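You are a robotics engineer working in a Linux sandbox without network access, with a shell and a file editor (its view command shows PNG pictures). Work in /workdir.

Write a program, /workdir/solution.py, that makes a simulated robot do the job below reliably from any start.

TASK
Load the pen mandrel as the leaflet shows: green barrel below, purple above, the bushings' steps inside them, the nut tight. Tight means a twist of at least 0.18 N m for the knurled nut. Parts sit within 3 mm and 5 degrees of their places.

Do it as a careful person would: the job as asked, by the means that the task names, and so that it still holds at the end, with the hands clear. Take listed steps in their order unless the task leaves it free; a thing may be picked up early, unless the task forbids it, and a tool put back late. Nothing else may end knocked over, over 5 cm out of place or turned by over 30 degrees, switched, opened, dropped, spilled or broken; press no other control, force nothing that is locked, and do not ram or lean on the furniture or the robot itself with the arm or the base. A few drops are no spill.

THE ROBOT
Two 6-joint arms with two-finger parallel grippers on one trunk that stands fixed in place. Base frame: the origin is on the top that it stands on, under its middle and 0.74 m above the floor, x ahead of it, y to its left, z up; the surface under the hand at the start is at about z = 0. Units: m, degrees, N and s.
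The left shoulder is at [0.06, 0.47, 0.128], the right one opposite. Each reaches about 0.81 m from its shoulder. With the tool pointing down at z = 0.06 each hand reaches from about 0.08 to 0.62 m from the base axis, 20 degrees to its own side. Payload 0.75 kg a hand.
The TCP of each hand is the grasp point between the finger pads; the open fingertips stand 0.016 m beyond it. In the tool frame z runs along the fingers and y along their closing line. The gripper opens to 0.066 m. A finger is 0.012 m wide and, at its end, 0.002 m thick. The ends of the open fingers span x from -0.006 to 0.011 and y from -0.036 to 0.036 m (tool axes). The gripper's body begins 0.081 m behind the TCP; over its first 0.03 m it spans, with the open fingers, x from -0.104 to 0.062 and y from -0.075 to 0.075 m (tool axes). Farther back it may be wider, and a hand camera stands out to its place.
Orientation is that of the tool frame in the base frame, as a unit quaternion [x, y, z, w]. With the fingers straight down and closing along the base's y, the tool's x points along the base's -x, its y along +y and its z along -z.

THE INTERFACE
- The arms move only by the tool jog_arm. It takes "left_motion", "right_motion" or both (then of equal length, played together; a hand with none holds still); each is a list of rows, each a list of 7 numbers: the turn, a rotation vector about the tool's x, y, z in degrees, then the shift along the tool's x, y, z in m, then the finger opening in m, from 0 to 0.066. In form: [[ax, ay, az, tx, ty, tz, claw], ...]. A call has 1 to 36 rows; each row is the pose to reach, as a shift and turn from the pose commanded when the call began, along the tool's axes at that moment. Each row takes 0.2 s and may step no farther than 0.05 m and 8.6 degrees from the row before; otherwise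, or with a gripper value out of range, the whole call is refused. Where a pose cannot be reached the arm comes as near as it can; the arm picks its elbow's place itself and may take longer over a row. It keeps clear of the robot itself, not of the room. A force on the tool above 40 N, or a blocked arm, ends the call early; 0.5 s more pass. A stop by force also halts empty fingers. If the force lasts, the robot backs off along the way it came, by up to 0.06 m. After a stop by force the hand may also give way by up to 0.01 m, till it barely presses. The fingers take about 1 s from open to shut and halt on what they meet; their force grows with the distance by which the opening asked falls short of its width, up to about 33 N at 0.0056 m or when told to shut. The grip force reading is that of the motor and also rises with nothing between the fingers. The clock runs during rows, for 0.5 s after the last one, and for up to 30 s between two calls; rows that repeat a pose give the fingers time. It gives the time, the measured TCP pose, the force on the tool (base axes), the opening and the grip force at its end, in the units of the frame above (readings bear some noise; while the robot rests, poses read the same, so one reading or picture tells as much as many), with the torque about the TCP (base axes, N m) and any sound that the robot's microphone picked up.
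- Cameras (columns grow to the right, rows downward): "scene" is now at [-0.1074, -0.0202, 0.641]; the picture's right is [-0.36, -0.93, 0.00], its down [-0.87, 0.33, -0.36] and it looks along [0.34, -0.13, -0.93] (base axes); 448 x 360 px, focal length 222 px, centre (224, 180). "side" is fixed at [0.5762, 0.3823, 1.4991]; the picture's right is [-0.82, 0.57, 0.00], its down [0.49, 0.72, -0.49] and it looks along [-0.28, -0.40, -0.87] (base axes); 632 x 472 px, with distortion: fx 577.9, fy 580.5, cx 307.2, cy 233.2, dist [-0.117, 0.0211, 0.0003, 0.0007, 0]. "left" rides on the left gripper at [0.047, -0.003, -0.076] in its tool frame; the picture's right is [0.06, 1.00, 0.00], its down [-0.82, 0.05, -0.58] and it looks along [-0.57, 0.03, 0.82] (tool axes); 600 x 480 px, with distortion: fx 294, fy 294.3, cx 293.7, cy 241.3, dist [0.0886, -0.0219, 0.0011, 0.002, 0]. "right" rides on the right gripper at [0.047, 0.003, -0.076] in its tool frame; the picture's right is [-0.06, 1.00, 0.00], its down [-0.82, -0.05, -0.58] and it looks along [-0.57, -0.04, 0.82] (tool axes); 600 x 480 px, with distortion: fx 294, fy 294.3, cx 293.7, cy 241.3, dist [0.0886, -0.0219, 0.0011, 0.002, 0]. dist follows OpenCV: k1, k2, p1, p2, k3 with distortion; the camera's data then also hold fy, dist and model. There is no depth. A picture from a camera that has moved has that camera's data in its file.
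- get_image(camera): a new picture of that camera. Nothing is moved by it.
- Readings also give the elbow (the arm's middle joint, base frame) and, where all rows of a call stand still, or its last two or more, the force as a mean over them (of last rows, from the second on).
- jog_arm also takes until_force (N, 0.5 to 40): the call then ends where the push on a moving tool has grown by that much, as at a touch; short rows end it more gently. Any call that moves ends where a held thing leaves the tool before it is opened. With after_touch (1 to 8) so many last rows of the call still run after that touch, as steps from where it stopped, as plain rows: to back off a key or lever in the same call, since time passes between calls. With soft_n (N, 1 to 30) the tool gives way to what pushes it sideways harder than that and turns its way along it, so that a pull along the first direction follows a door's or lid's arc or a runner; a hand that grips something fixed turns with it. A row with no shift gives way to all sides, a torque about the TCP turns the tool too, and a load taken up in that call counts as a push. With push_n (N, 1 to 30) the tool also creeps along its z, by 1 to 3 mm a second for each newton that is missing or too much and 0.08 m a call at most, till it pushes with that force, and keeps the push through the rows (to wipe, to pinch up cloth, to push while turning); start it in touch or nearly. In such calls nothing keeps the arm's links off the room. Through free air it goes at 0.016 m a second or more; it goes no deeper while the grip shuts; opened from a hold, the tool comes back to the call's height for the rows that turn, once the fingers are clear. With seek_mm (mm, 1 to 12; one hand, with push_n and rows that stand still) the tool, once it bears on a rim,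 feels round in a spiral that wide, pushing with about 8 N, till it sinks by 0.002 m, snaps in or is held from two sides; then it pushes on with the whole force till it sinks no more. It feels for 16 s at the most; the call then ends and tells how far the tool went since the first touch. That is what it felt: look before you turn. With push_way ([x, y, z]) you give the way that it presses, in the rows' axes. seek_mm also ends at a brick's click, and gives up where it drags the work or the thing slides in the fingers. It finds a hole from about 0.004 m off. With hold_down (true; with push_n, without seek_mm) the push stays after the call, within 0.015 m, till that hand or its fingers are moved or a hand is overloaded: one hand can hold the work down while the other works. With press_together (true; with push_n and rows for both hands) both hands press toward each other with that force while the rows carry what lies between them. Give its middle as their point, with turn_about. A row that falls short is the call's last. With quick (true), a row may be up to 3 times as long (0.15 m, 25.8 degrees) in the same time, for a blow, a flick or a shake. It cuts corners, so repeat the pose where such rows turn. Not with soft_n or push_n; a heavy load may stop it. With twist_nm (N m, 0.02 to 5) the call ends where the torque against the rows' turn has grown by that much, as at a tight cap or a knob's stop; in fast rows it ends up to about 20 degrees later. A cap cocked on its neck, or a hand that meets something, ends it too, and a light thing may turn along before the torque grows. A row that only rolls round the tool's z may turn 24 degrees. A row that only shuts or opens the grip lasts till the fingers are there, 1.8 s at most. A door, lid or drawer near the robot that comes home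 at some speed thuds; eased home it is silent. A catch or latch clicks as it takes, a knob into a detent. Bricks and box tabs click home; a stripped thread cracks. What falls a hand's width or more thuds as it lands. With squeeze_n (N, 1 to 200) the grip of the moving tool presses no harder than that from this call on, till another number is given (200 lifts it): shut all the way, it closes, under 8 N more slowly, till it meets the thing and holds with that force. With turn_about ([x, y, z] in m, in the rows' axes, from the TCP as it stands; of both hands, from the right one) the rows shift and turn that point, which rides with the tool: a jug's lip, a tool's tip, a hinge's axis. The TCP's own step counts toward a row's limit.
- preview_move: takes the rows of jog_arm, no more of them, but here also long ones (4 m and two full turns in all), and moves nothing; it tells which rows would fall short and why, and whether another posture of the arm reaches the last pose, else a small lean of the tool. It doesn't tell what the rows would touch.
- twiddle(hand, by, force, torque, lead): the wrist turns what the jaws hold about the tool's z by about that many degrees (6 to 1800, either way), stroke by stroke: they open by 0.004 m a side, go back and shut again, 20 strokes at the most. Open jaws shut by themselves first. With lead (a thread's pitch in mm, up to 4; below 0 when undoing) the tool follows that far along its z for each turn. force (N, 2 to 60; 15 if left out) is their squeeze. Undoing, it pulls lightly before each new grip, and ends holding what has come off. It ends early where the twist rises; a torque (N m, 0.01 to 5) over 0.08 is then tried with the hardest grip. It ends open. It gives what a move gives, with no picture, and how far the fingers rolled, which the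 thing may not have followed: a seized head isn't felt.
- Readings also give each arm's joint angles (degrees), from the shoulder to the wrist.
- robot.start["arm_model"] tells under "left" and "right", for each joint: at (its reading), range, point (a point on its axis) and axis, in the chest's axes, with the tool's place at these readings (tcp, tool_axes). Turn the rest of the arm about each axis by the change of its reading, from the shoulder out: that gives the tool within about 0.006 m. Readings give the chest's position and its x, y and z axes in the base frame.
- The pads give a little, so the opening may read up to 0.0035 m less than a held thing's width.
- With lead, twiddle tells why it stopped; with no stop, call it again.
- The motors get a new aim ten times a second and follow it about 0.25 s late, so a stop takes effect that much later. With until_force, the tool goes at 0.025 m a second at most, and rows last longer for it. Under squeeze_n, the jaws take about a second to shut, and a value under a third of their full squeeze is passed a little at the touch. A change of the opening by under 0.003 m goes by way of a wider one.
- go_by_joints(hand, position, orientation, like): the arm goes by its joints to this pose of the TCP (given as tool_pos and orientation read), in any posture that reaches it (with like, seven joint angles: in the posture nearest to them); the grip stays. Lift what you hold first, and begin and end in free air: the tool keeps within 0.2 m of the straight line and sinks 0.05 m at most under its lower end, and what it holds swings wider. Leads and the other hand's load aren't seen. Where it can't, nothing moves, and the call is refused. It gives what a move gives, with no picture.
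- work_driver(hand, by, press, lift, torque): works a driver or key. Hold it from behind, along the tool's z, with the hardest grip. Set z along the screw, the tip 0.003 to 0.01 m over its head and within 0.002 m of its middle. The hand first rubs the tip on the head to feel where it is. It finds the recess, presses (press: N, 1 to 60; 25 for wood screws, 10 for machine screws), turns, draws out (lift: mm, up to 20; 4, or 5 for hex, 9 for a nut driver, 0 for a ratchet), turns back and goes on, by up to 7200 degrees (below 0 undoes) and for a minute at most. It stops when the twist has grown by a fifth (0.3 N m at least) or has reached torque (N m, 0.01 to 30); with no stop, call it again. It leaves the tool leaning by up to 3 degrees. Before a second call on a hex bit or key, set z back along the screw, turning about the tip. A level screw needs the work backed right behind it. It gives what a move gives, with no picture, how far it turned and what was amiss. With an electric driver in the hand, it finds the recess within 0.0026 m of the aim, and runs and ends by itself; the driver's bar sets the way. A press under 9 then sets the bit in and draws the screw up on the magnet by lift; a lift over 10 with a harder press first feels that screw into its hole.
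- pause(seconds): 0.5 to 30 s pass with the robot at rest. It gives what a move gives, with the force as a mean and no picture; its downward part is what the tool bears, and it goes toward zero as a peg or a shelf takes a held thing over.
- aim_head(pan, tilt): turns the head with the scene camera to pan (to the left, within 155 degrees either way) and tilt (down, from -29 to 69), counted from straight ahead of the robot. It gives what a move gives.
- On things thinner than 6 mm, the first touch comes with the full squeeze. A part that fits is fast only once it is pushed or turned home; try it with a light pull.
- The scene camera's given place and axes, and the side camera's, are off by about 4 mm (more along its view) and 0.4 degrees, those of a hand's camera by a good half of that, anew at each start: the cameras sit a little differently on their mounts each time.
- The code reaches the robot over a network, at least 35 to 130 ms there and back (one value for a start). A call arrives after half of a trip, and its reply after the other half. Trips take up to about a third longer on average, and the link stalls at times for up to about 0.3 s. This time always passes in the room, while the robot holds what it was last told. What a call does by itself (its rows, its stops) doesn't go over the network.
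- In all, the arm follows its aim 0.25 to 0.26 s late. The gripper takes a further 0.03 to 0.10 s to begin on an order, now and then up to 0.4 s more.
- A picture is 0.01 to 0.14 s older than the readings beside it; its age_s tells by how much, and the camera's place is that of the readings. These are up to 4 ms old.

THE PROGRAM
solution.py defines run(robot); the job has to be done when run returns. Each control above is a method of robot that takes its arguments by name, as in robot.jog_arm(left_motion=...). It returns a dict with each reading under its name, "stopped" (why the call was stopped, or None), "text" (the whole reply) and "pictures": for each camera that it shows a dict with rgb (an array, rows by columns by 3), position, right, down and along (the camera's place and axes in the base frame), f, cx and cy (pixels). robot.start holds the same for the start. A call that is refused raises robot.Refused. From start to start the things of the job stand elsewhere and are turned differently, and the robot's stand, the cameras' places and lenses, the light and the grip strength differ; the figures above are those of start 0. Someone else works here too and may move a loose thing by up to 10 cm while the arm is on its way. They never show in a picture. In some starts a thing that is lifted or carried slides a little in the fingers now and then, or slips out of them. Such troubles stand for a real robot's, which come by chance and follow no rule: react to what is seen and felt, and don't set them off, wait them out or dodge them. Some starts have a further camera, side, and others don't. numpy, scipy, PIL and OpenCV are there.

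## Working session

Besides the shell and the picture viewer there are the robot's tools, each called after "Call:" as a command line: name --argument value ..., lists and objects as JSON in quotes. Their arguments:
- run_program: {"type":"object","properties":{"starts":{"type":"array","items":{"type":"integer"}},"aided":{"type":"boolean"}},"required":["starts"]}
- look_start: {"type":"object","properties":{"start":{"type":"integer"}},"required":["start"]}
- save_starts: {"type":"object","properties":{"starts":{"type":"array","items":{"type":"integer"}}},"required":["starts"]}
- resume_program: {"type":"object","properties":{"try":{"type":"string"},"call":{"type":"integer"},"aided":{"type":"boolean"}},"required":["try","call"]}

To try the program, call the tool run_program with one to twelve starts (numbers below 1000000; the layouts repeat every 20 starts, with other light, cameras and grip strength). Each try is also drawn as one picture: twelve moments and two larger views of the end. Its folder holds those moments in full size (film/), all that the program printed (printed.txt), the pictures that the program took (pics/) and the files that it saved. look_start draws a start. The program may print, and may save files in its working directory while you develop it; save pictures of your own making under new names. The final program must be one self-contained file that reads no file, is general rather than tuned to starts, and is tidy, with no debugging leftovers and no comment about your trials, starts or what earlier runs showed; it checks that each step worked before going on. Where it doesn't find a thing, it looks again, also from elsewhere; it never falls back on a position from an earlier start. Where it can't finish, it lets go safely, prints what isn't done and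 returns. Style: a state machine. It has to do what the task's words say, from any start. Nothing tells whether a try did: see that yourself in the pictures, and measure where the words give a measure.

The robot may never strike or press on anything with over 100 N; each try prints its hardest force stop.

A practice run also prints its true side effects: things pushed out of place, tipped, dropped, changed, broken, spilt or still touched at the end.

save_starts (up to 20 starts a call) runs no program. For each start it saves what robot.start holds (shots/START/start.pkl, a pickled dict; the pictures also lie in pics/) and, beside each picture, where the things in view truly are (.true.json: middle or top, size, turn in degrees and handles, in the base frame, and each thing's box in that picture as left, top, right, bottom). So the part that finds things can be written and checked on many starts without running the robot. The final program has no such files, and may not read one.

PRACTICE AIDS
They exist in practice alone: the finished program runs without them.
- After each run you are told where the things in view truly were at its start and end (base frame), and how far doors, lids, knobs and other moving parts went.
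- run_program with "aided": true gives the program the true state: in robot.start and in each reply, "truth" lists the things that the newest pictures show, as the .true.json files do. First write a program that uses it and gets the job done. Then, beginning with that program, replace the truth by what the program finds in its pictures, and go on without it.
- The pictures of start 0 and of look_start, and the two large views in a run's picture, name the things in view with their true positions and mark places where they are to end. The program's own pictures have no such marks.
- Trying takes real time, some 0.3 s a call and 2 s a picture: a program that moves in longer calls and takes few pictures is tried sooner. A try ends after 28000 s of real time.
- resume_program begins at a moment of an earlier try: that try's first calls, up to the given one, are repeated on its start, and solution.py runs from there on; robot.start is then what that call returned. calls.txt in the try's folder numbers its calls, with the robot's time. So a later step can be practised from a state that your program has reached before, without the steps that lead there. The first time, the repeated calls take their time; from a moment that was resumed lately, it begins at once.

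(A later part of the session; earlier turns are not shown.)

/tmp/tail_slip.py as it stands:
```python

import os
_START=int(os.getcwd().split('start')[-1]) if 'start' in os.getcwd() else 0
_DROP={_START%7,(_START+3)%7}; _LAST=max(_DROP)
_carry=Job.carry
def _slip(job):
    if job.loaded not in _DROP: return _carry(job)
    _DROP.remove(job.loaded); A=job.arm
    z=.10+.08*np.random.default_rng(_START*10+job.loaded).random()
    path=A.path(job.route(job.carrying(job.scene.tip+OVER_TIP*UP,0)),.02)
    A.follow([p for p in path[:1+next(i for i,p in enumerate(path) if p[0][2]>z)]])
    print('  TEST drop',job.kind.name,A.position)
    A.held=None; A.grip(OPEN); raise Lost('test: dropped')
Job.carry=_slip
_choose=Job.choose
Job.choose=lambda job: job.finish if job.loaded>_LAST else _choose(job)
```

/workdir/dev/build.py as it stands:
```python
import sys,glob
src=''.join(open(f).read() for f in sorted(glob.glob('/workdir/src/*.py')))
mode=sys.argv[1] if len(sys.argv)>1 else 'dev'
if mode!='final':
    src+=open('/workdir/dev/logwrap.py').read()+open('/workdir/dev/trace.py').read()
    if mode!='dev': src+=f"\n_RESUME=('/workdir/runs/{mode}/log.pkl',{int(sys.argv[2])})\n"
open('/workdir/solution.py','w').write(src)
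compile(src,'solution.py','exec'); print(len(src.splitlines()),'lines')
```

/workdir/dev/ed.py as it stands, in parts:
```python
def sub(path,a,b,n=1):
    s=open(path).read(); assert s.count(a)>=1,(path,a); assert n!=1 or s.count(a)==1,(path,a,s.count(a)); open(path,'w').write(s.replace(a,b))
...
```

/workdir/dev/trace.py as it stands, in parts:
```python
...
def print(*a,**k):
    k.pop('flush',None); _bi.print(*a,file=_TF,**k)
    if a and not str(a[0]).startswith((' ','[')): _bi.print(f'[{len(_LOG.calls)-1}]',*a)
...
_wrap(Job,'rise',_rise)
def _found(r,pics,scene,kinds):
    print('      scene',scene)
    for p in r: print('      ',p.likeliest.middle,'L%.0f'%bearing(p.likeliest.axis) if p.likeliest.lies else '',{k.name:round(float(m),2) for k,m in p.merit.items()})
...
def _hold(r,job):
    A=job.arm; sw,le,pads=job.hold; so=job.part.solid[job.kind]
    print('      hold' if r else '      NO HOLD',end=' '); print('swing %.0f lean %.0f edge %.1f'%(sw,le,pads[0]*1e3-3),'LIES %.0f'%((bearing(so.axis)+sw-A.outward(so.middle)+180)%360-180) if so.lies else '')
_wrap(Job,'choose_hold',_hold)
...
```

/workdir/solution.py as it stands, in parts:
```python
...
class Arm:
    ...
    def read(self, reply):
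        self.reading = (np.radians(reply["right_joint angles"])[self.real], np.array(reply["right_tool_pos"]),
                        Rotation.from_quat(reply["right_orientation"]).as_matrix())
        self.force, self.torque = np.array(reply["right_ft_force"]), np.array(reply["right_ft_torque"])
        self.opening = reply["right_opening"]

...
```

```bash
cd /workdir && cat src/f_parts.py
```

```text
# ---------------------------------------------------------------- the parts

LEAST_MERIT = 0.36   # how well a part's outline must fit from afar to be worth a closer look


@dataclass(eq=False)
class Sighting:
    """A loose part: for each kind that it might be, how well that fits and where it then stands."""
    merit: dict
    solid: dict

    @property
    def likeliest(self):
        return self.solid[max(self.merit, key=self.merit.get)]


def outline(kind, solid, eye, others=()):
    """The visible edges of a loose part; a step that it stands on is taken to be in its socket."""
    edges = solid.edges(eye, others)
    if kind.socketed and solid.axis[2] > 0.9:
        edges = edges[(edges[:, :3] - solid.foot) @ solid.axis > STEP - 0.1 * MM]
    return edges


def tint(picture, kind, solid):
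    """The share of the part's patch in the picture that has the part's colour."""
    across = unit(np.cross(solid.axis, picture.eye - solid.foot))
    points = np.array([solid.foot + solid.axis * solid.body.length * height + across * solid.body.radius * side
                       for height in np.linspace(0.4, 1, 7) for side in np.linspace(-0.8, 0.8, 7)])
    pixels = picture.project(points)
    pixels = np.round(pixels[picture.shows(pixels)]).astype(int)
    values = (plane[pixels[:, 1], pixels[:, 0]] for plane in (picture.red, picture.blue, picture.light))
    return COLOURS[kind.colour](*values).sum() / max(len(pixels), 20)


def in_view(picture, solid):
    return picture.shows(picture.project(np.array([solid.foot, solid.middle, solid.top]))).sum() >= 2


def quality(picture, edges):
    return (picture.support(edges) + picture.agreement(edges)) / 2


def shifts_along(*directions):
    return np.hstack([np.zeros((len(directions), 3)), directions])


def turns_about(*rotvecs):
    return np.hstack([np.radians(rotvecs), np.zeros((len(rotvecs), 3))])


def refine(picture, edges, centre, ways, start=None):
    """The twist about centre that lays edges on the picture's: a sum of the given ways, each of its likely size."""
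    x = np.zeros(len(ways)) if start is None else start
    for reach in (3, 2, 1.5):
        matches = picture.match(moved(edges, x @ ways, centre), reach)
        x = least_squares(lambda x: np.append(tamed(picture.misfit(moved(edges, x @ ways, centre), matches), 0.6), x),
                          x, ftol=1e-4).x
    return x @ ways


def locate(picture, kind, solid, reach):
    """The part where the picture shows it, within reach of where it is expected, and how well it fits."""
    pitch = 1 / picture.scale(solid.middle)
    for span, width in ((reach, max(1.0, reach / pitch / 20)), (3 * pitch, 1.0)):
        shifts, trials = grid(span, width * pitch), []
        for yaw in np.radians((-10, -5, 0, 5, 10)) if solid.lies else (0,):
            turned = solid.moved([0, 0, yaw, 0, 0, 0], solid.middle)
            merit = picture.support(shifted(outline(kind, turned, picture.eye), shifts), width)
            trials.append((merit.max(), Solid(solid.body, turned.foot + [*shifts[merit.argmax()], 0], turned.axis)))
        solid = best_of(trials)[1]
    ways = np.vstack([shifts_along(*np.diag([3, 3, 0.7]) * MM), turns_about([0, 0, 3 * solid.lies])])
    solid = solid.moved(refine(picture, outline(kind, solid, picture.eye), solid.middle, ways), solid.middle)
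    return solid, quality(picture, outline(kind, solid, picture.eye))


def locate_held(picture, solid, axes, pads):
    """The part that is held at pads by a tool with these axes, which may have slid or tipped, and how well it fits."""
    across, closing, along = axes.T

    def fit(solid, give):
        ways = np.vstack([shifts_along(across * 2 * MM, closing * 0.6 * MM, along * give * MM),
                          turns_about(closing * 2 * give, across * 0.5)])
        for spread in (1.0, 0.25):
            steps = spread * np.linspace(-2.5, 2.5, 15)
            trials = np.stack(np.meshgrid(steps, [0], steps, steps, [0]), axis=-1).reshape(-1, 5)
            merit = picture.support(moved(solid.edges(picture.eye)[::2], trials @ ways, pads), 1 + 1.5 * spread)
            best = (merit * np.exp(-0.01 * (trials ** 2).sum(axis=1))).argmax()
            solid = solid.moved(trials[best] @ ways, pads)
        solid = solid.moved(refine(picture, solid.edges(picture.eye), pads, ways), pads)
        return solid, quality(picture, solid.edges(picture.eye))

    as_gripped, slid = fit(solid, 0.3), fit(solid, 3)
    return slid if slid[1] > as_gripped[1] + 0.05 else as_gripped


def standing(kind, point, scene):
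    return Solid(kind.body, at_height(point, scene.ground(point) + 2 * MM * kind.socketed))


def lying(kind, point, scene, yaw):
    middle = at_height(point, scene.ground(point) + kind.body.radius)
    return Solid(kind.body, middle - heading(yaw) * kind.body.length / 2, heading(yaw))


def spots(pictures, scene, colour, height, least):
    """Where patches of a colour, of a part's size, are on the board or near it, if so high over the ground."""
    found = []
    for picture in pictures:
        mask = COLOURS[colour](picture.red, picture.blue, picture.light)
        if colour in ("black", "steel"):
            mask &= ~picture.covered_by(scene.mat_corners())
        for pixel, area in picture.blobs(ndimage.binary_opening(ndimage.binary_closing(mask, iterations=2)), 10):
            point = picture.on_plane(pixel, BOARD_TOP + height)
            if point is not None and scene.surrounds(point) and least < area / picture.scale(point) ** 2 < 0.05 ** 2:
                found.append(picture.on_plane(pixel, scene.ground(point) + height))
    return found


def clusters(points, width, least):
    """The middles of the groups of at least so many points, the fullest first."""
    middles = []
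    while points:
        group = max(([other for other in points if apart(other, point) < width] for point in points), key=len)
        middles += [np.mean(group, axis=0)] * (len(group) >= least)
        points = [point for point in points if not any(point is other for other in group)]
    return middles


def weigh(pictures, kind, solid, others):
    """How well the nearest pictures together support a guess, and the place near it where they do."""
    shifts, votes, weights = grid(9 * MM, 0.75 * MM), [], []
    side = round(len(shifts) ** 0.5)
    pictures = [picture for picture in pictures if in_view(picture, solid)]
    pictures = sorted(pictures, key=lambda picture: np.linalg.norm(picture.eye - solid.foot))[:4]
    for picture in pictures:
        edges = outline(kind, solid, picture.eye, others)
        if len(edges) > 20:
            merit = picture.support(shifted(edges[::len(edges) // 100 + 1], shifts)).reshape(side, side)
            votes.append(0.4 * merit + 0.6 * ndimage.maximum_filter(merit, 3))
            weights.append(picture.scale(solid.middle))
    if not votes:
        return 0.0, solid
    merit = np.average(votes, axis=0, weights=weights).ravel()
    solid = Solid(solid.body, solid.foot + [*shifts[merit.argmax()], 0], solid.axis)
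    colour = np.mean([tint(picture, kind, solid) for picture in pictures])
    return merit.max() * min(1.0, 0.5 + colour / 0.5) * (1.0 if len(votes) > 1 else 0.8), solid


def weigh_lying(pictures, kind, point, scene):
    """How well the pictures support a part that lies near a point, and how it then lies."""
    yaws = np.arange(0, 180 if kind.reversible else 360, 20)
    for turns in ((-7, 0, 7), (-3, 0, 3), ()):
        merit, solid = best_of(weigh(pictures, kind, lying(kind, point, scene, yaw), scene.stand()) for yaw in yaws)
        point, yaws = solid.middle, np.add(bearing(solid.axis), turns)
    return merit, solid


def find_parts(pictures, scene, kinds, fallen=None):
    """The loose parts of these kinds that the pictures show; one of the fallen kind may lie on its side."""
    rated = []
    for kind in kinds:
        body = kind.body
        for point in clusters(spots(pictures, scene, kind.colour, 0.7 * body.length, 20 * MM ** 2), 5 * MM, 1):
            rated.append((*weigh(pictures, kind, standing(kind, point, scene), scene.stand()), kind))
        if kind is fallen:
            for point in clusters(spots(pictures, scene, kind.colour, body.radius, body.radius ** 2), 8 * MM, 2):
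                rated.append((*weigh_lying(pictures, kind, point, scene), kind))
    found = []
    for merit, solid, kind in sorted(rated, key=lambda item: -item[0]):
        same = [part for part in found if apart(part.likeliest.middle, solid.middle) < 14 * MM]
        if same:
            same[0].merit.setdefault(kind, merit)
            same[0].solid.setdefault(kind, solid)
        elif merit > LEAST_MERIT:
            found.append(Sighting({kind: merit}, {kind: solid}))
    return found


def assign(sightings, wanted):
    """Shares the sightings out among the wanted kinds so that they fit best together: (kind, sighting) pairs."""
    merit = np.array([[part.merit.get(kind, 0.0) for part in sightings] for kind in wanted])
    return [(wanted[row], sightings[column]) for row, column in zip(*linear_sum_assignment(-merit ** 2))
            if merit[row, column] > LEAST_MERIT]
```

```bash
cd /workdir && sed -n 1,300p src/g_job.py
```

```text
# ---------------------------------------------------------------- the job

OVER_TIP = 0.038        # how high fingers and parts pass over the rod's tip
UPRIGHT_DEPTH = 0.075   # how far below the tip the upright hand may go
LEAN = 47               # the lean at which the hand passes beside the rod
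LEANING_DEPTH = 0.119   # how far below the tip the leaning hand may go
FLAT_DEPTH = 0.045      # and how far the hand that leans still more
PADS = np.array([3, 0, 7]) * MM
PAD_TIPS = np.array([2.5, 0, 11.5]) * MM
OPEN = 0.045
FULL_GRIP, RUNNING_GRIP, LIGHT_GRIP = 200, 15, 4
STROKE = 288            # how far one stroke turns the nut
SEATING_TORQUE = 0.1
TIGHT_TORQUE = 0.28     # the 0.18 N m that the nut needs, and the wrist's friction that shows in the reading
PATIENCE = 5            # how many troubles one part may give


class Job:
    """The state machine. Each state is a method that returns the next one."""

    def __init__(self, robot):
        self.robot, self.arm = robot, Arm(robot)
        self.scene = None
        self.loose = []         # the parts that are still on the board
        self.part = None        # the loose part that is wanted next
        self.hold = None        # the hand's swing and lean for taking it, and the point of the pads that is to meet it
        self.tip = None         # the rod's tip, as the hand camera last showed it from above
        self.placed = None      # the part that is on the rod but not yet on its seat
        self.strokes = 0        # how often the nut has been gripped and turned
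        self.tight = False
        self.troubles = [0] * (len(ORDER) + 1)

    # What is known

    @property
    def loaded(self):
        return self.scene.loaded if self.scene else 0

    @property
    def kind(self):
        return ORDER[self.loaded]

    @property
    def yaw(self):
        """The hand's heading at the rod."""
        return self.arm.outward(self.scene.foot)

    @property
    def across(self):
        """The heading across the board, away from the robot."""
        scene = self.scene
        return scene.yaw + 90 * np.sign((scene.board - self.arm.shoulder) @ heading(scene.yaw + 90))

    @property
    def seat(self):
        """The part that is wanted next, as it is to sit on the rod."""
        return self.scene.seats()[self.loaded]

    def held(self):
        return self.arm.held.out_of(*self.arm.pose)

    def held_lean(self):
        """The hand's lean at which the held part is upright."""
        along, _, down = self.arm.held.axis
        return np.degrees(np.arctan2(-along, -down))

    def clearance(self, pose, but=None):
        """The gap between the hand at this pose and the things on the board or behind it."""
        scene = self.scene
        solids = [*scene.stand()[1:], *scene.stack(), *(part.likeliest for part in self.loose if part is not but)]
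        balls = [[*(solid.foot + solid.axis * height), solid.body.radius] for solid in solids
                 for height in np.arange(solid.body.length - 5 * MM, 0, -8 * MM)]
        balls += [[*(scene.foot + heading(yaw) * (DISC.radius - 0.011) + 0.011 * UP), 0.011]
                  for yaw in range(0, 360, 10)]
        behind, huge = heading(self.across), 10.0
        balls += [[*(scene.board + behind * (BOARD_WIDTH / 2 + 0.05) + huge * unit(behind - UP / 2)), huge]]
        return self.arm.gap(pose, np.array(balls))

    def is_free(self, pose):
        return not self.arm.held and all(self.clearance(step) > 0.025 for step in self.arm.path([pose], 0.02))

    # Moving

    def passing_height(self, axes):
        """The height at which a tool with these axes, and what it holds, passes over the rod's tip."""
        corners = [[0, 0, 0.016], [0.075, 0, -0.06], *([self.arm.held.foot] if self.arm.held else [])]
        return self.scene.tip[2] + OVER_TIP - (corners @ axes[2]).min()

    def route(self, pose):
        """The poses that lead up, over the rod's tip and down to this one."""
        arm = self.arm
        height = max(self.passing_height(axes) for axes in (arm.axes, pose[1], tool_axes(0)))
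        ends = []
        for position, axes in (arm.pose, pose):
            yaw = arm.outward(position)
            over = at_height(arm.shoulder + heading(yaw) * np.clip(apart(position, arm.shoulder), 0.17, 0.4), height)
            clear = position + (over - position) * [0.3, 0.3, 0]
            unwound = [(over, tool_axes(yaw))] if axes[:, 1] @ heading(yaw + 90) < 0 else []
            ends.append([(at_height(position, max(position[2], 0.05)), axes),
                         (at_height(clear, max(position[2], 0.12)), axes), (over, axes), *unwound])
        return [*ends[0], *reversed(ends[1]), pose]

    def go(self, pose, direct=False):
        if not self.arm.move(*([pose] if direct else self.route(pose))):
            raise Trouble("the hand did not get where it was sent")

    def over_rod(self, turn_by=0, back=0.0):
        yaw = self.yaw + turn_by
        axes = tool_axes(yaw)
        return at_height(self.scene.foot - heading(yaw) * back, self.passing_height(axes)), axes

    def beside_rod(self, height=0.16):
        return at_height(self.scene.foot - heading(self.yaw) * 0.05, height), tool_axes(self.yaw, LEAN)

    def carrying(self, foot, lean=None):
        """The pose that holds the part's foot at this point; the part is upright unless a lean is given."""
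        axes = tool_axes(self.yaw, self.held_lean() if lean is None else lean)
        return foot - axes @ self.arm.held.foot, axes

    def down_to(self, foot):
        """Lowers the held part till its foot is at this point or it bears on something. Gives what is left."""
        for _ in range(2):
            if self.arm.move(self.carrying(foot), pace=0.005, until_force=18):
                break
        return self.held().foot[2] - foot[2]

    def feel_in(self, spread):
        """Rubs the held part round on what it bears on, till it sinks in."""
        self.arm.stay(2, push_n=8, seek_mm=spread, push_way=(-UP @ self.arm.axes).tolist())
        self.arm.lag = np.zeros(6)

    def lean_to(self, lean):
        """Swings the hand about the held part, which stays on the rod and turns between the pads."""
        arm, held = self.arm, self.arm.held
        grip = (PADS - held.foot) @ held.axis
        pads, centre = held.foot + grip * held.axis, self.tip - 0.05 * UP
        self.down_to(centre - grip * UP)
        arm.stay(3, squeeze_n=LIGHT_GRIP)
        slack = np.degrees(2 * (held.body.bore - SHAFT.radius) / held.body.length) * np.sign(lean - self.held_lean())
        leans = np.linspace(self.held_lean(), lean + slack, int(abs(lean - self.held_lean()) / 3) + 3)
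        for part in np.array_split([*leans[1:], lean + slack / 2, lean], 3):
            if not arm.follow([(centre - tool_axes(self.yaw, to) @ pads, tool_axes(self.yaw, to)) for to in part]):
                raise Trouble("the hand could not lean over")
        arm.stay(3, squeeze_n=FULL_GRIP)
        axes = tool_axes(self.yaw, lean)
        arm.held = Solid(held.body, centre - grip * UP).into(centre - axes @ pads, axes)

    def let_go(self):
        """Opens the fingers and takes the hand off the rod."""
        arm = self.arm
        arm.held = None
        arm.grip(OPEN)
        if angle(arm.axes[:, 2], -UP) > LEAN - 10:
            self.go(self.beside_rod(arm.position[2] + 0.015), direct=True)
        else:
            self.go((at_height(arm.position, self.over_rod()[0][2]), arm.axes), direct=True)

    # Looking

    def look(self):
        picture = self.arm.picture()
        picture.balance(self.scene.board_points())
        return picture

    def board_views(self, swing=0, height=0.17):
        """Poses from which the hand camera looks over the board, two on either side of the mandrel."""
        for along in (0.19, 0.12, -0.12, -0.19):
            point = self.scene.board + heading(self.across + 90) * along - heading(self.across) * 0.005
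            yield at_height(point, height), tool_axes(self.across + swing)

    def tour(self, poses):
        """Pictures from those of the poses that can be reached."""
        if not self.arm.held:
            self.arm.claw = self.arm.WIDE
        for pose in poses:
            if self.clearance(pose) > 0.01 and self.arm.in_reach(*self.route(pose)):
                self.go(pose, direct=self.is_free(pose))
                yield self.look()

    def sight_rod(self, picture, hidden_by=()):
        """Lays the stand and what is on it over the picture. Gives the twist about the tip that this takes."""
        scene = self.scene
        stand = scene.stand_edges(picture.eye, hidden_by)
        edges = np.vstack([stand, *scene.stack_edges(picture.eye, hidden_by)])
        ways = np.vstack([shifts_along(*np.diag([2, 2, 0.7]) * MM), turns_about(*np.diag([0.5, 0.5, 0.01]))])
        start = climb(lambda trials, width: picture.support(moved(edges, trials @ ways, scene.tip), width),
                      np.full(6, 1.2), (4, 3, 2.5, 2, 1.5, 1.2, 1))
        by = refine(picture, edges, scene.tip, ways, start)
        fit = max(picture.agreement(moved(rows, by, scene.tip)) for rows in (stand, edges))
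        if fit < 0.45 or np.linalg.norm(by[3:]) > 6 * MM:
            raise Moved("the mandrel is not where it was")
        return by

    def view_stack(self):
        """A picture of the mandrel from the side, with its camera placed by the stand."""
        pose = self.beside_rod(max(0.16, self.seat.foot[2] - 0.04))
        self.go(pose, direct=angle(self.arm.axes[:, 2], pose[1][:, 2]) < 10)
        picture = self.look()
        by = self.sight_rod(picture)
        back = turn(-by[:3])
        picture.eye = self.scene.tip + back @ (picture.eye - self.scene.tip - by[3:])
        picture.axes = back @ picture.axes
        return picture

    def rise(self, picture):
        """How far the part that is wanted next sits above its seat; None if it isn't on the rod."""
        solid = self.seat
        edges = outline(self.kind, solid, picture.eye, [self.scene.stand()[2]])
        play = solid.body.bore - SHAFT.radius
        trials = np.array([[*(heading(self.yaw + 90)[:2] * side), lift] for side in np.linspace(-play, play, 9)
                           for lift in np.arange(-4, 16, 0.25) * MM])
        level = np.abs(edges[:, 5]) < 0.5
        merit = sum(picture.support(shifted(edges[which], trials)) for which in (level, ~level)) / 2
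        return trials[merit.argmax(), 2] if merit.max() > 0.35 else None

    # The states that find things

    def find_mandrel(self):
        """Finds the board and the stand with the head's camera."""
        for head in (None, (-40, 65), (-70, 60), (0, 60), (-30, 45), (30, 60)):
            if head:
                self.robot.aim_head(pan=head[0], tilt=head[1])
            scene = find_scene(Picture(self.robot.get_image(camera="scene")["pictures"]["scene"]))
            if scene:
                scene.loaded, self.scene = self.loaded, scene
                return self.survey
        raise Moved("the mandrel is not to be seen")

    def survey(self):
        """Corrects the arm's readings against pictures of the stand and the board, and finds the parts in them."""
        arm, pictures = self.arm, []
        fingers = arm.held or arm.find_fingers(arm.picture())
        for picture in self.tour([self.over_rod(), self.over_rod(80), self.over_rod(-70, 0.02), self.beside_rod(),
                                  *self.board_views()]):
            if not fingers:
                fingers = arm.find_fingers(arm.picture())
                arm.place(picture, arm.errors)
            pictures.append(picture)
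            doubt = 2 if len(pictures) == 1 else 1
            align(picture, self.scene.edges, doubt * np.repeat([np.radians(1.5), 4 * MM], 3))
            calibrate(arm, self.scene, pictures)
        fits = [picture.agreement(self.scene.edges(picture.eye)) for picture in pictures]
        if not fingers or len(fits) < 3 or np.median(fits) < 0.45:
            raise Moved("the pictures do not agree with the arm's readings")
        self.tip = self.scene.tip
        self.loose = find_parts(pictures, self.scene, set(ORDER[self.loaded:]))
        return self.carry if arm.held else self.take_stock if any(self.troubles) else self.choose

    def search(self):
        """Looks over the board anew, each time also from elsewhere, for the parts that are still loose."""
        swing = (135, 90, -90, 45, -45)[self.troubles[self.loaded] % 5]
        pictures = list(self.tour([self.over_rod(-70, 0.02), self.over_rod(80), *self.board_views(),
                                   *reversed(list(self.board_views(swing, 0.2)))]))
        fallen = None if self.kind is NUT else self.kind
        self.loose = find_parts(pictures, self.scene, set(ORDER[self.loaded:]), fallen)
        return self.choose

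    def pick_out(self):
        parts = [part for kind, part in assign(self.loose, ORDER[self.loaded:]) if kind is self.kind]
        if not parts:
            raise Trouble(f"no {self.kind.name} is to be had")
        return min(parts, key=lambda part: apart(part.likeliest.foot, self.arm.shoulder))

    def choose(self):
        self.part = self.pick_out()
        return self.approach

    # The states that fetch a part

    def grasp(self, lift=0.0):
        """The pose for taking the wanted part, or one that is so far above it."""
        solid, (swing, lean, pads) = self.part.solid[self.kind], self.hold
        outward = self.arm.outward(solid.middle)
        axes = tool_axes((bearing(solid.axis) if solid.lies else outward) + swing, lean)
        height = solid.body.belly if solid.lies else self.kind.grip + 6 * MM * abs(axes[2, 0])
        return solid.foot + solid.axis * height + lift * (UP + 0.08 * heading(outward)) - axes @ pads, axes

    def holds(self, solid):
        """The ways to take a part, each with a cost. One that lies is taken so that leaning over sets it upright."""
        if solid.lies:
            swings = (0, 180) if self.kind.reversible else (0,)
            return [(angle(heading(bearing(solid.axis) + swing), heading(self.arm.outward(solid.middle))) / 30
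                     + cost, (swing, lean, PAD_TIPS)) for swing in swings for cost, lean in enumerate((-30, -22, -15))]
        holds = [(swing, lean, 0) for swing in range(-90, 91, 10) for lean in (0, -8, -16)]
        holds += [(swing, lean, edge) for swing in range(-9, 10, 3) for lean in (0, -16) for edge in (0, 2, 3.5, 5)]
        pads = PADS * [self.kind is not NUT, 1, 1]
        return [(abs(swing) / 8 + abs(lean) / 4 + edge, (swing, lean, pads + [edge * MM, 0, 0]))
                for swing, lean, edge in dict.fromkeys(holds)]

    def choose_hold(self):
        """Finds a hold that is in reach, and as cheap and as clear of everything as may be. Tells if there is one."""
        solid, options = self.part.solid[self.kind], []
        self.arm.claw = 2 * solid.body.radius + 0.014 if solid.lies else OPEN
        for cost, self.hold in self.holds(solid):
            gap = min(self.clearance(self.grasp(lift), self.part) for lift in (0, 0.05, 0.12))
            if gap > 4 * MM:
                cost += max(0.0, 0.015 - gap) / MM
                options += [(cost, 3 * MM, self.hold), (cost + 2.5 + 5 * self.troubles[self.loaded], MM, self.hold)]
```

```bash
cd /workdir && sed -n 301,600p src/g_job.py; cat dev/logwrap.py; cat dev/ed.py
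```

```text
        for _, margin, self.hold in sorted(options, key=lambda option: option[0]):
            position, axes = self.grasp()
            if self.arm.in_reach(*self.route((position - heading(self.arm.outward(position)) * margin, axes))):
                return True
        return False

    def pass_over(self, reason):
        print(f"what was taken for the {self.kind.name} {reason}")
        self.loose.remove(self.part)
        return self.choose

    def approach(self):
        """Goes over the part and makes sure of it from close by."""
        part = self.part
        if not self.choose_hold():
            return self.pass_over("is out of reach")
        self.go(self.grasp(0.05))
        picture = self.look()
        close = {kind: locate(picture, kind, solid, 9 * MM) for kind, solid in part.solid.items()}
        if max(merit for _, merit in close.values()) < 0.45:
            return self.pass_over("is not there")
        for kind, (solid, merit) in close.items():
            part.solid[kind], part.merit[kind] = solid, (2 * part.merit[kind] + merit) / 3
        return self.pick_up if self.pick_out() is part else self.choose

    def pick_up(self):
        arm, part, kind = self.arm, self.part, self.kind
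        arm.move(self.grasp(0.012), pace=0.008)
        part.solid[kind], merit = locate(self.look(), kind, part.solid[kind], 5 * MM)
        if merit < 0.4:
            raise Trouble(f"the {kind.name} is not where it was")
        if arm.settle(self.grasp(), within=1 * MM, tries=8) > 4.5 * MM:
            raise Trouble(f"the fingers do not get round the {kind.name}")
        arm.ease()
        arm.grip(0.0, squeeze_n=FULL_GRIP)
        if abs(arm.opening + 0.5 * MM - 2 * kind.body.radius) > 3.5 * MM:
            raise Trouble(f"the {kind.name} is not between the fingers")
        held = part.solid[kind].into(*arm.pose)
        arm.held = held.reversed() if held.axis[0] > 0.7 else held
        arm.held.foot[1] = arm.held.axis[1] = 0
        self.loose.remove(part)
        self.placed = None
        arm.move(raised(arm.pose, 0.02), pace=0.005)
        return self.carry

    def carry(self):
        """Takes the part over the rod, and measures there where both of them are."""
        arm = self.arm
        above = OVER_TIP if self.held_lean() < LEAN else 0.015
        self.go(self.carrying(self.scene.tip + above * UP, max(self.held_lean(), 0)))
        picture = self.look()
        solid, merit = locate_held(picture, self.held(), arm.axes, arm.position + arm.axes @ PADS)
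        if merit < 0.4:
            raise Trouble(f"the {self.kind.name} is not to be seen in the fingers")
        arm.held = solid.into(*arm.pose)
        self.tip = self.scene.tip + self.sight_rod(picture, [solid])[3:] * [1, 1, 0]
        return self.start_nut if self.kind is NUT else self.thread

    # The states that load it

    def set_on_tip(self, depth, slack):
        """Lowers the held part over the rod's tip by depth, and feels for the bore if it is short by over slack."""
        over = self.carrying(self.tip + 4 * MM * UP)
        self.arm.move(raised(over, 0.015), over, pace=0.012)
        self.arm.settle(over)
        if self.down_to(self.tip - depth * UP) > slack:
            self.feel_in(4)
            foot = self.held().foot
            if apart(foot, self.tip) > 5 * MM or foot[2] > self.tip[2] - depth + slack:
                raise Trouble(f"the {self.kind.name} does not find the rod's tip")
            self.tip = at_height(foot, self.tip[2])

    def thread(self):
        """Slips the part over the rod's tip."""
        self.set_on_tip(7 * MM, 3.5 * MM)
        deeper = self.tip - 0.018 * UP
        if self.held().foot[2] > deeper[2] and self.down_to(deeper) > 6 * MM:
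            raise Trouble(f"the {self.kind.name} does not go on the rod")
        self.placed = self.held()
        return self.lower

    def lower(self):
        """Slides the part down to its seat, or as near to it as the hand may go, and lets go."""
        arm = self.arm
        seat = at_height(self.tip, self.seat.foot[2])
        depth = UPRIGHT_DEPTH if self.held_lean() < LEAN else FLAT_DEPTH
        if self.carrying(seat)[0][2] < self.tip[2] - depth - 0.01:
            self.lean_to(LEAN)
            depth = LEANING_DEPTH
        short = max(0.0, self.tip[2] - depth - self.carrying(seat)[0][2])
        if self.kind in (GREEN, PURPLE):
            self.down_to(seat + (STEP + 4 * MM) * UP)
            arm.settle(self.carrying(seat + (STEP + 4 * MM) * UP), within=0.5 * MM)
        if self.down_to(seat + (short + 1 * MM) * UP) > 2.8 * MM and self.kind.sunk:
            self.feel_in(3)
        self.let_go()
        return self.check

    def check(self):
        """Looks from the side whether the part has reached its seat."""
        rise = self.rise(self.view_stack())
        if rise is None:
            raise Trouble(f"the {self.kind.name} is not on the rod")
        self.placed = Solid(self.kind.body, at_height(self.tip, self.seat.foot[2] + rise))
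        if rise > 2.5 * MM or (self.kind is NUT and not self.tight):
            return self.reseat
        self.scene.loaded += 1
        return self.choose if self.loaded < len(ORDER) else self.finish

    def reseat(self):
        """Takes hold again of a part that is not home, and works it down."""
        arm = self.arm
        self.troubles[self.loaded] += 1
        if self.troubles[self.loaded] > PATIENCE:
            raise Trouble(f"the {self.kind.name} does not go down to its seat")
        if self.kind is NUT:
            self.tight = False
            self.go(self.at_nut(0))
            return self.run_down
        axes = tool_axes(self.yaw, LEAN)
        pose = self.placed.middle - axes @ PADS, axes
        self.go((pose[0] - heading(self.yaw) * 0.035, axes), direct=True)
        arm.move(pose, pace=0.01)
        arm.settle(pose)
        arm.grip(0.0, squeeze_n=FULL_GRIP)
        arm.held = self.placed.into(*pose)
        self.feel_in(3)
        self.let_go()
        return self.check

    # The states that screw the nut on

    def at_nut(self, swing, ahead=0.0):
        yaw = self.yaw + swing
        return self.placed.foot + 0.019 * UP + ahead * heading(yaw), tool_axes(yaw)

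    def take_nut(self, squeeze, ahead=0.0):
        """Winds the wrist back, centres the hand on the nut by pictures from two sides, and grips it."""
        arm, nut = self.arm, self.placed
        self.strokes += 1
        if self.strokes > 18:
            raise Trouble("the nut does not get tight")
        arm.move(self.at_nut(-20))
        for swing in (60, 150):
            arm.move(self.at_nut(swing))
            arm.settle(self.at_nut(swing), tries=2)
            seen, merit = locate(self.look(), NUT, nut, 6 * MM)
            if merit < 0.4:
                raise Trouble("the nut is not on the rod's tip")
            closing = heading(self.yaw + swing + 90)
            nut.foot = nut.foot + closing * ((seen.foot - nut.foot) @ closing)
        arm.settle(self.at_nut(150, ahead), within=0.4 * MM)
        arm.grip(0.0, squeeze_n=squeeze)
        if abs(arm.opening + 2 * MM - 2 * NUT.body.radius) > 4 * MM:
            raise Trouble("the nut is not between the fingers")

    def start_nut(self):
        """Sets the nut on the rod's tip and gives it its first turn."""
        arm = self.arm
        self.set_on_tip(3 * MM, 2.7 * MM)
        position, axes = arm.pose
        spins = turn(-np.radians(np.arange(5, 121, 5))[:, None] * UP)
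        arm.follow([(self.tip + spin @ (position - self.tip), spin @ axes) for spin in spins])
        self.placed, arm.held = Solid(NUT.body, self.tip - 2 * MM * UP), None
        arm.grip(OPEN)
        return self.run_down

    def run_down(self):
        """Turns the nut by one stroke, with a grip that slips before the stand would turn."""
        arm, nut = self.arm, self.placed
        self.take_nut(RUNNING_GRIP)
        free = arm.roll(STROKE, 36, twist_nm=SEATING_TORQUE)
        arm.grip(OPEN)
        lowest = self.seat.foot[2] - 2 * MM
        nut.foot[2] = max(lowest, nut.foot[2] - free * THREAD_PITCH * STROKE / 360)
        return self.run_down if free and nut.foot[2] > lowest else self.tighten

    def tighten(self):
        """Turns the nut slowly with the hardest grip, till the wrist feels the twist that makes it tight."""
        arm = self.arm
        self.take_nut(FULL_GRIP, PADS[0])
        torques = []
        while len(torques) < 12 and not self.tight:
            arm.roll(2, 2)
            torques.append(arm.torque[2])
            self.tight = sum(torque > TIGHT_TORQUE for torque in torques) > 1
        arm.grip(OPEN)
        if not self.tight:
            return self.tighten if max(torques) > 1.5 * SEATING_TORQUE else self.run_down
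        self.scene.foot = self.scene.foot + (self.placed.foot - self.tip) * [1, 1, 0]
        self.tip = at_height(self.placed.foot, self.tip[2])
        self.let_go()
        return self.check

    def finish(self):
        self.go(self.over_rod(0, 0.1))
        return self.report

    def report(self):
        if self.loaded < len(ORDER):
            print("Not done:", ", ".join(kind.name for kind in ORDER[self.loaded:]))
        return None

    # The states that deal with troubles

    def after(self, trouble):
        """The state that follows a trouble."""
        print(trouble)
        self.troubles[self.loaded] += 1
        if isinstance(trouble, Lost):
            self.arm.held = None
        if self.troubles[self.loaded] > PATIENCE:
            return self.give_up if self.troubles[self.loaded] < PATIENCE + 4 else self.report
        return self.back_off if isinstance(trouble, Moved) else self.recover

    def get_clear(self):
        """Lets go of a part that is on the rod, and lifts the hand."""
        arm = self.arm
        if not arm.held or self.placed:
            arm.held = None
            arm.grip(OPEN)
        if self.scene:
            arm.move(*self.route(arm.pose)[:3], pace=0.02)

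    def recover(self):
        self.get_clear()
        return self.carry if self.arm.held else self.take_stock

    def back_off(self):
        """Takes the arm out of the head's view, to find the mandrel anew."""
        self.get_clear()
        self.arm.move((at_height(self.arm.shoulder + heading(0) * 0.3, 0.32), tool_axes(0)))
        return self.find_mandrel

    def take_stock(self):
        """Looks whether the part that was wanted last is on the rod."""
        if self.loaded == len(ORDER):
            return self.finish
        return self.search if self.rise(self.view_stack()) is None else self.check

    def give_up(self):
        """Leaves a held part on the rod or where it was taken from, and lifts the hand."""
        arm = self.arm
        if arm.held and not self.placed:
            self.go(self.grasp(0.06))
            arm.move(self.grasp(), pace=0.005, until_force=15)
            arm.held = None
        self.get_clear()
        return self.report


def run(robot):
    job = Job(robot)
    state = job.find_mandrel
    while state:
        try:
            state = state()
        except (Trouble, robot.Refused) as trouble:
            state = job.after(trouble)


# ---- dev logging
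import pickle as _pickle
class _Log:
    def __init__(s, robot, replay=None):
        s._r = robot; s.Refused = robot.Refused; s.start = robot.start; s.calls = []; s.replay = replay or []
        if replay: s.start = replay.pop(0)[2]
        s.calls.append(('start', {}, s._pack(s.start)))
    @staticmethod
    def _pack(r):
        r = dict(r)
        if r.get('pictures'):
            r['pictures'] = {c: dict(p, rgb=cv2.imencode('.png', p['rgb'])[1]) for c, p in r['pictures'].items() if c in ('right', 'scene')}
        return r
    def __getattr__(s, name):
        def call(**kw):
            if s.replay:
                n, _, r = s.replay.pop(0)
                assert n == name, (n, name)
            else:
                try: r = getattr(s._r, name)(**kw)
                except s.Refused as e:
                    s.calls.append((name, kw, dict(refused=str(e)))); raise
            s.calls.append((name, kw, s._pack(r)))
            if 'refused' in r: raise s.Refused(r['refused'])
            return r
        return call
def _load(path):
    L = _pickle.load(open(path, 'rb'))
    for n, kw, r in L:
        for p in (r.get('pictures') or {}).values(): p['rgb'] = cv2.imdecode(p['rgb'], 1)
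    return L
_run = run
_LOG = None
def run(robot):
    global _LOG
    _LOG = _Log(robot, _load(_RESUME[0])[:_RESUME[1] + 1] if _RESUME else None)
    try: _run(_LOG)
    finally: _pickle.dump(_LOG.calls, open('log.pkl', 'wb'))
_RESUME = None
def sub(path,a,b,n=1):
    s=open(path).read(); assert s.count(a)>=1,(path,a); assert n!=1 or s.count(a)==1,(path,a,s.count(a)); open(path,'w').write(s.replace(a,b))
def between(path,a,b,new):
    s=open(path).read(); i=s.index(a); j=s.index(b,i); open(path,'w').write(s[:i]+new+s[j:])
A,B,C,D,E,F,G=['/workdir/src/'+n+'.py' for n in 'a_geometry b_things c_picture d_arm e_scene f_parts g_job'.split()]
T='/workdir/dev/trace.py'
```

```bash
cd /workdir/dev && python - <<'E'
from ed import *
sub(T,"def _found(r,pics,scene,kinds):","def _found(r,pics,scene,kinds,*a):")
sub(T,"""    print('      hold' if r else '      NO HOLD',end=' '); print('swing %.0f""","""    print('      hold' if r else '      NO HOLD','swing %.0f""")
E
cd /workdir && python dev/build.py dev && cat /tmp/tail_slip.py >> solution.py && python -c "import ast;ast.parse(open('solution.py').read())" && grep -n "_wrap(" dev/trace.py | cut -c1-150; ls runs | tail -12
```

```text
1675 lines
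23:def _wrap(owner,name,after,before=None):
45:    _wrap(Job,name,None,before)
52:_wrap(Arm,'call',_call)
53:_wrap(Arm,'settle',lambda r,arm,pose,**k: print('      settle',r<.003,(twist(*arm.pose,*pose)*([57.3]*3+[1e3]*3)).round(1)))
57:_wrap(globals(),'locate',_loc)
61:_wrap(globals(),'locate_held',_held)
66:_wrap(Job,'sight_rod',_rod)
71:_wrap(Job,'rise',_rise)
75:_wrap(globals(),'find_parts',_found)
76:_wrap(globals(),'calibrate',lambda _,arm,sc,pics: print('      cal',np.round([p.agreement(sc.edges(p.eye)) for p in pics],2),np.degrees(arm.errors[
77:_wrap(Job,'down_to',lambda r,job,foot,**k: print('      down_to %.4f left %.1f'%(foot[2],r*1e3)))
81:_wrap(Job,'choose_hold',_hold)
84:_wrap(Arm,'grip',_grip)
88:_wrap(Job,'take_nut',lambda r,job,*a: print('      took',job.placed.foot,_tr(job)))
89:_wrap(Arm,'roll',lambda r,A,by,rows,**k: print('      rolled',r,'j7 %.0f'%np.degrees(A.reading[0][5]),A.torque[2],A.opening))
018_start70
018_start71
018_start72
018_start73
018_start74
019_start75
019_start76
019_start77
019_start78
019_start79
019_start80
019_start81
```

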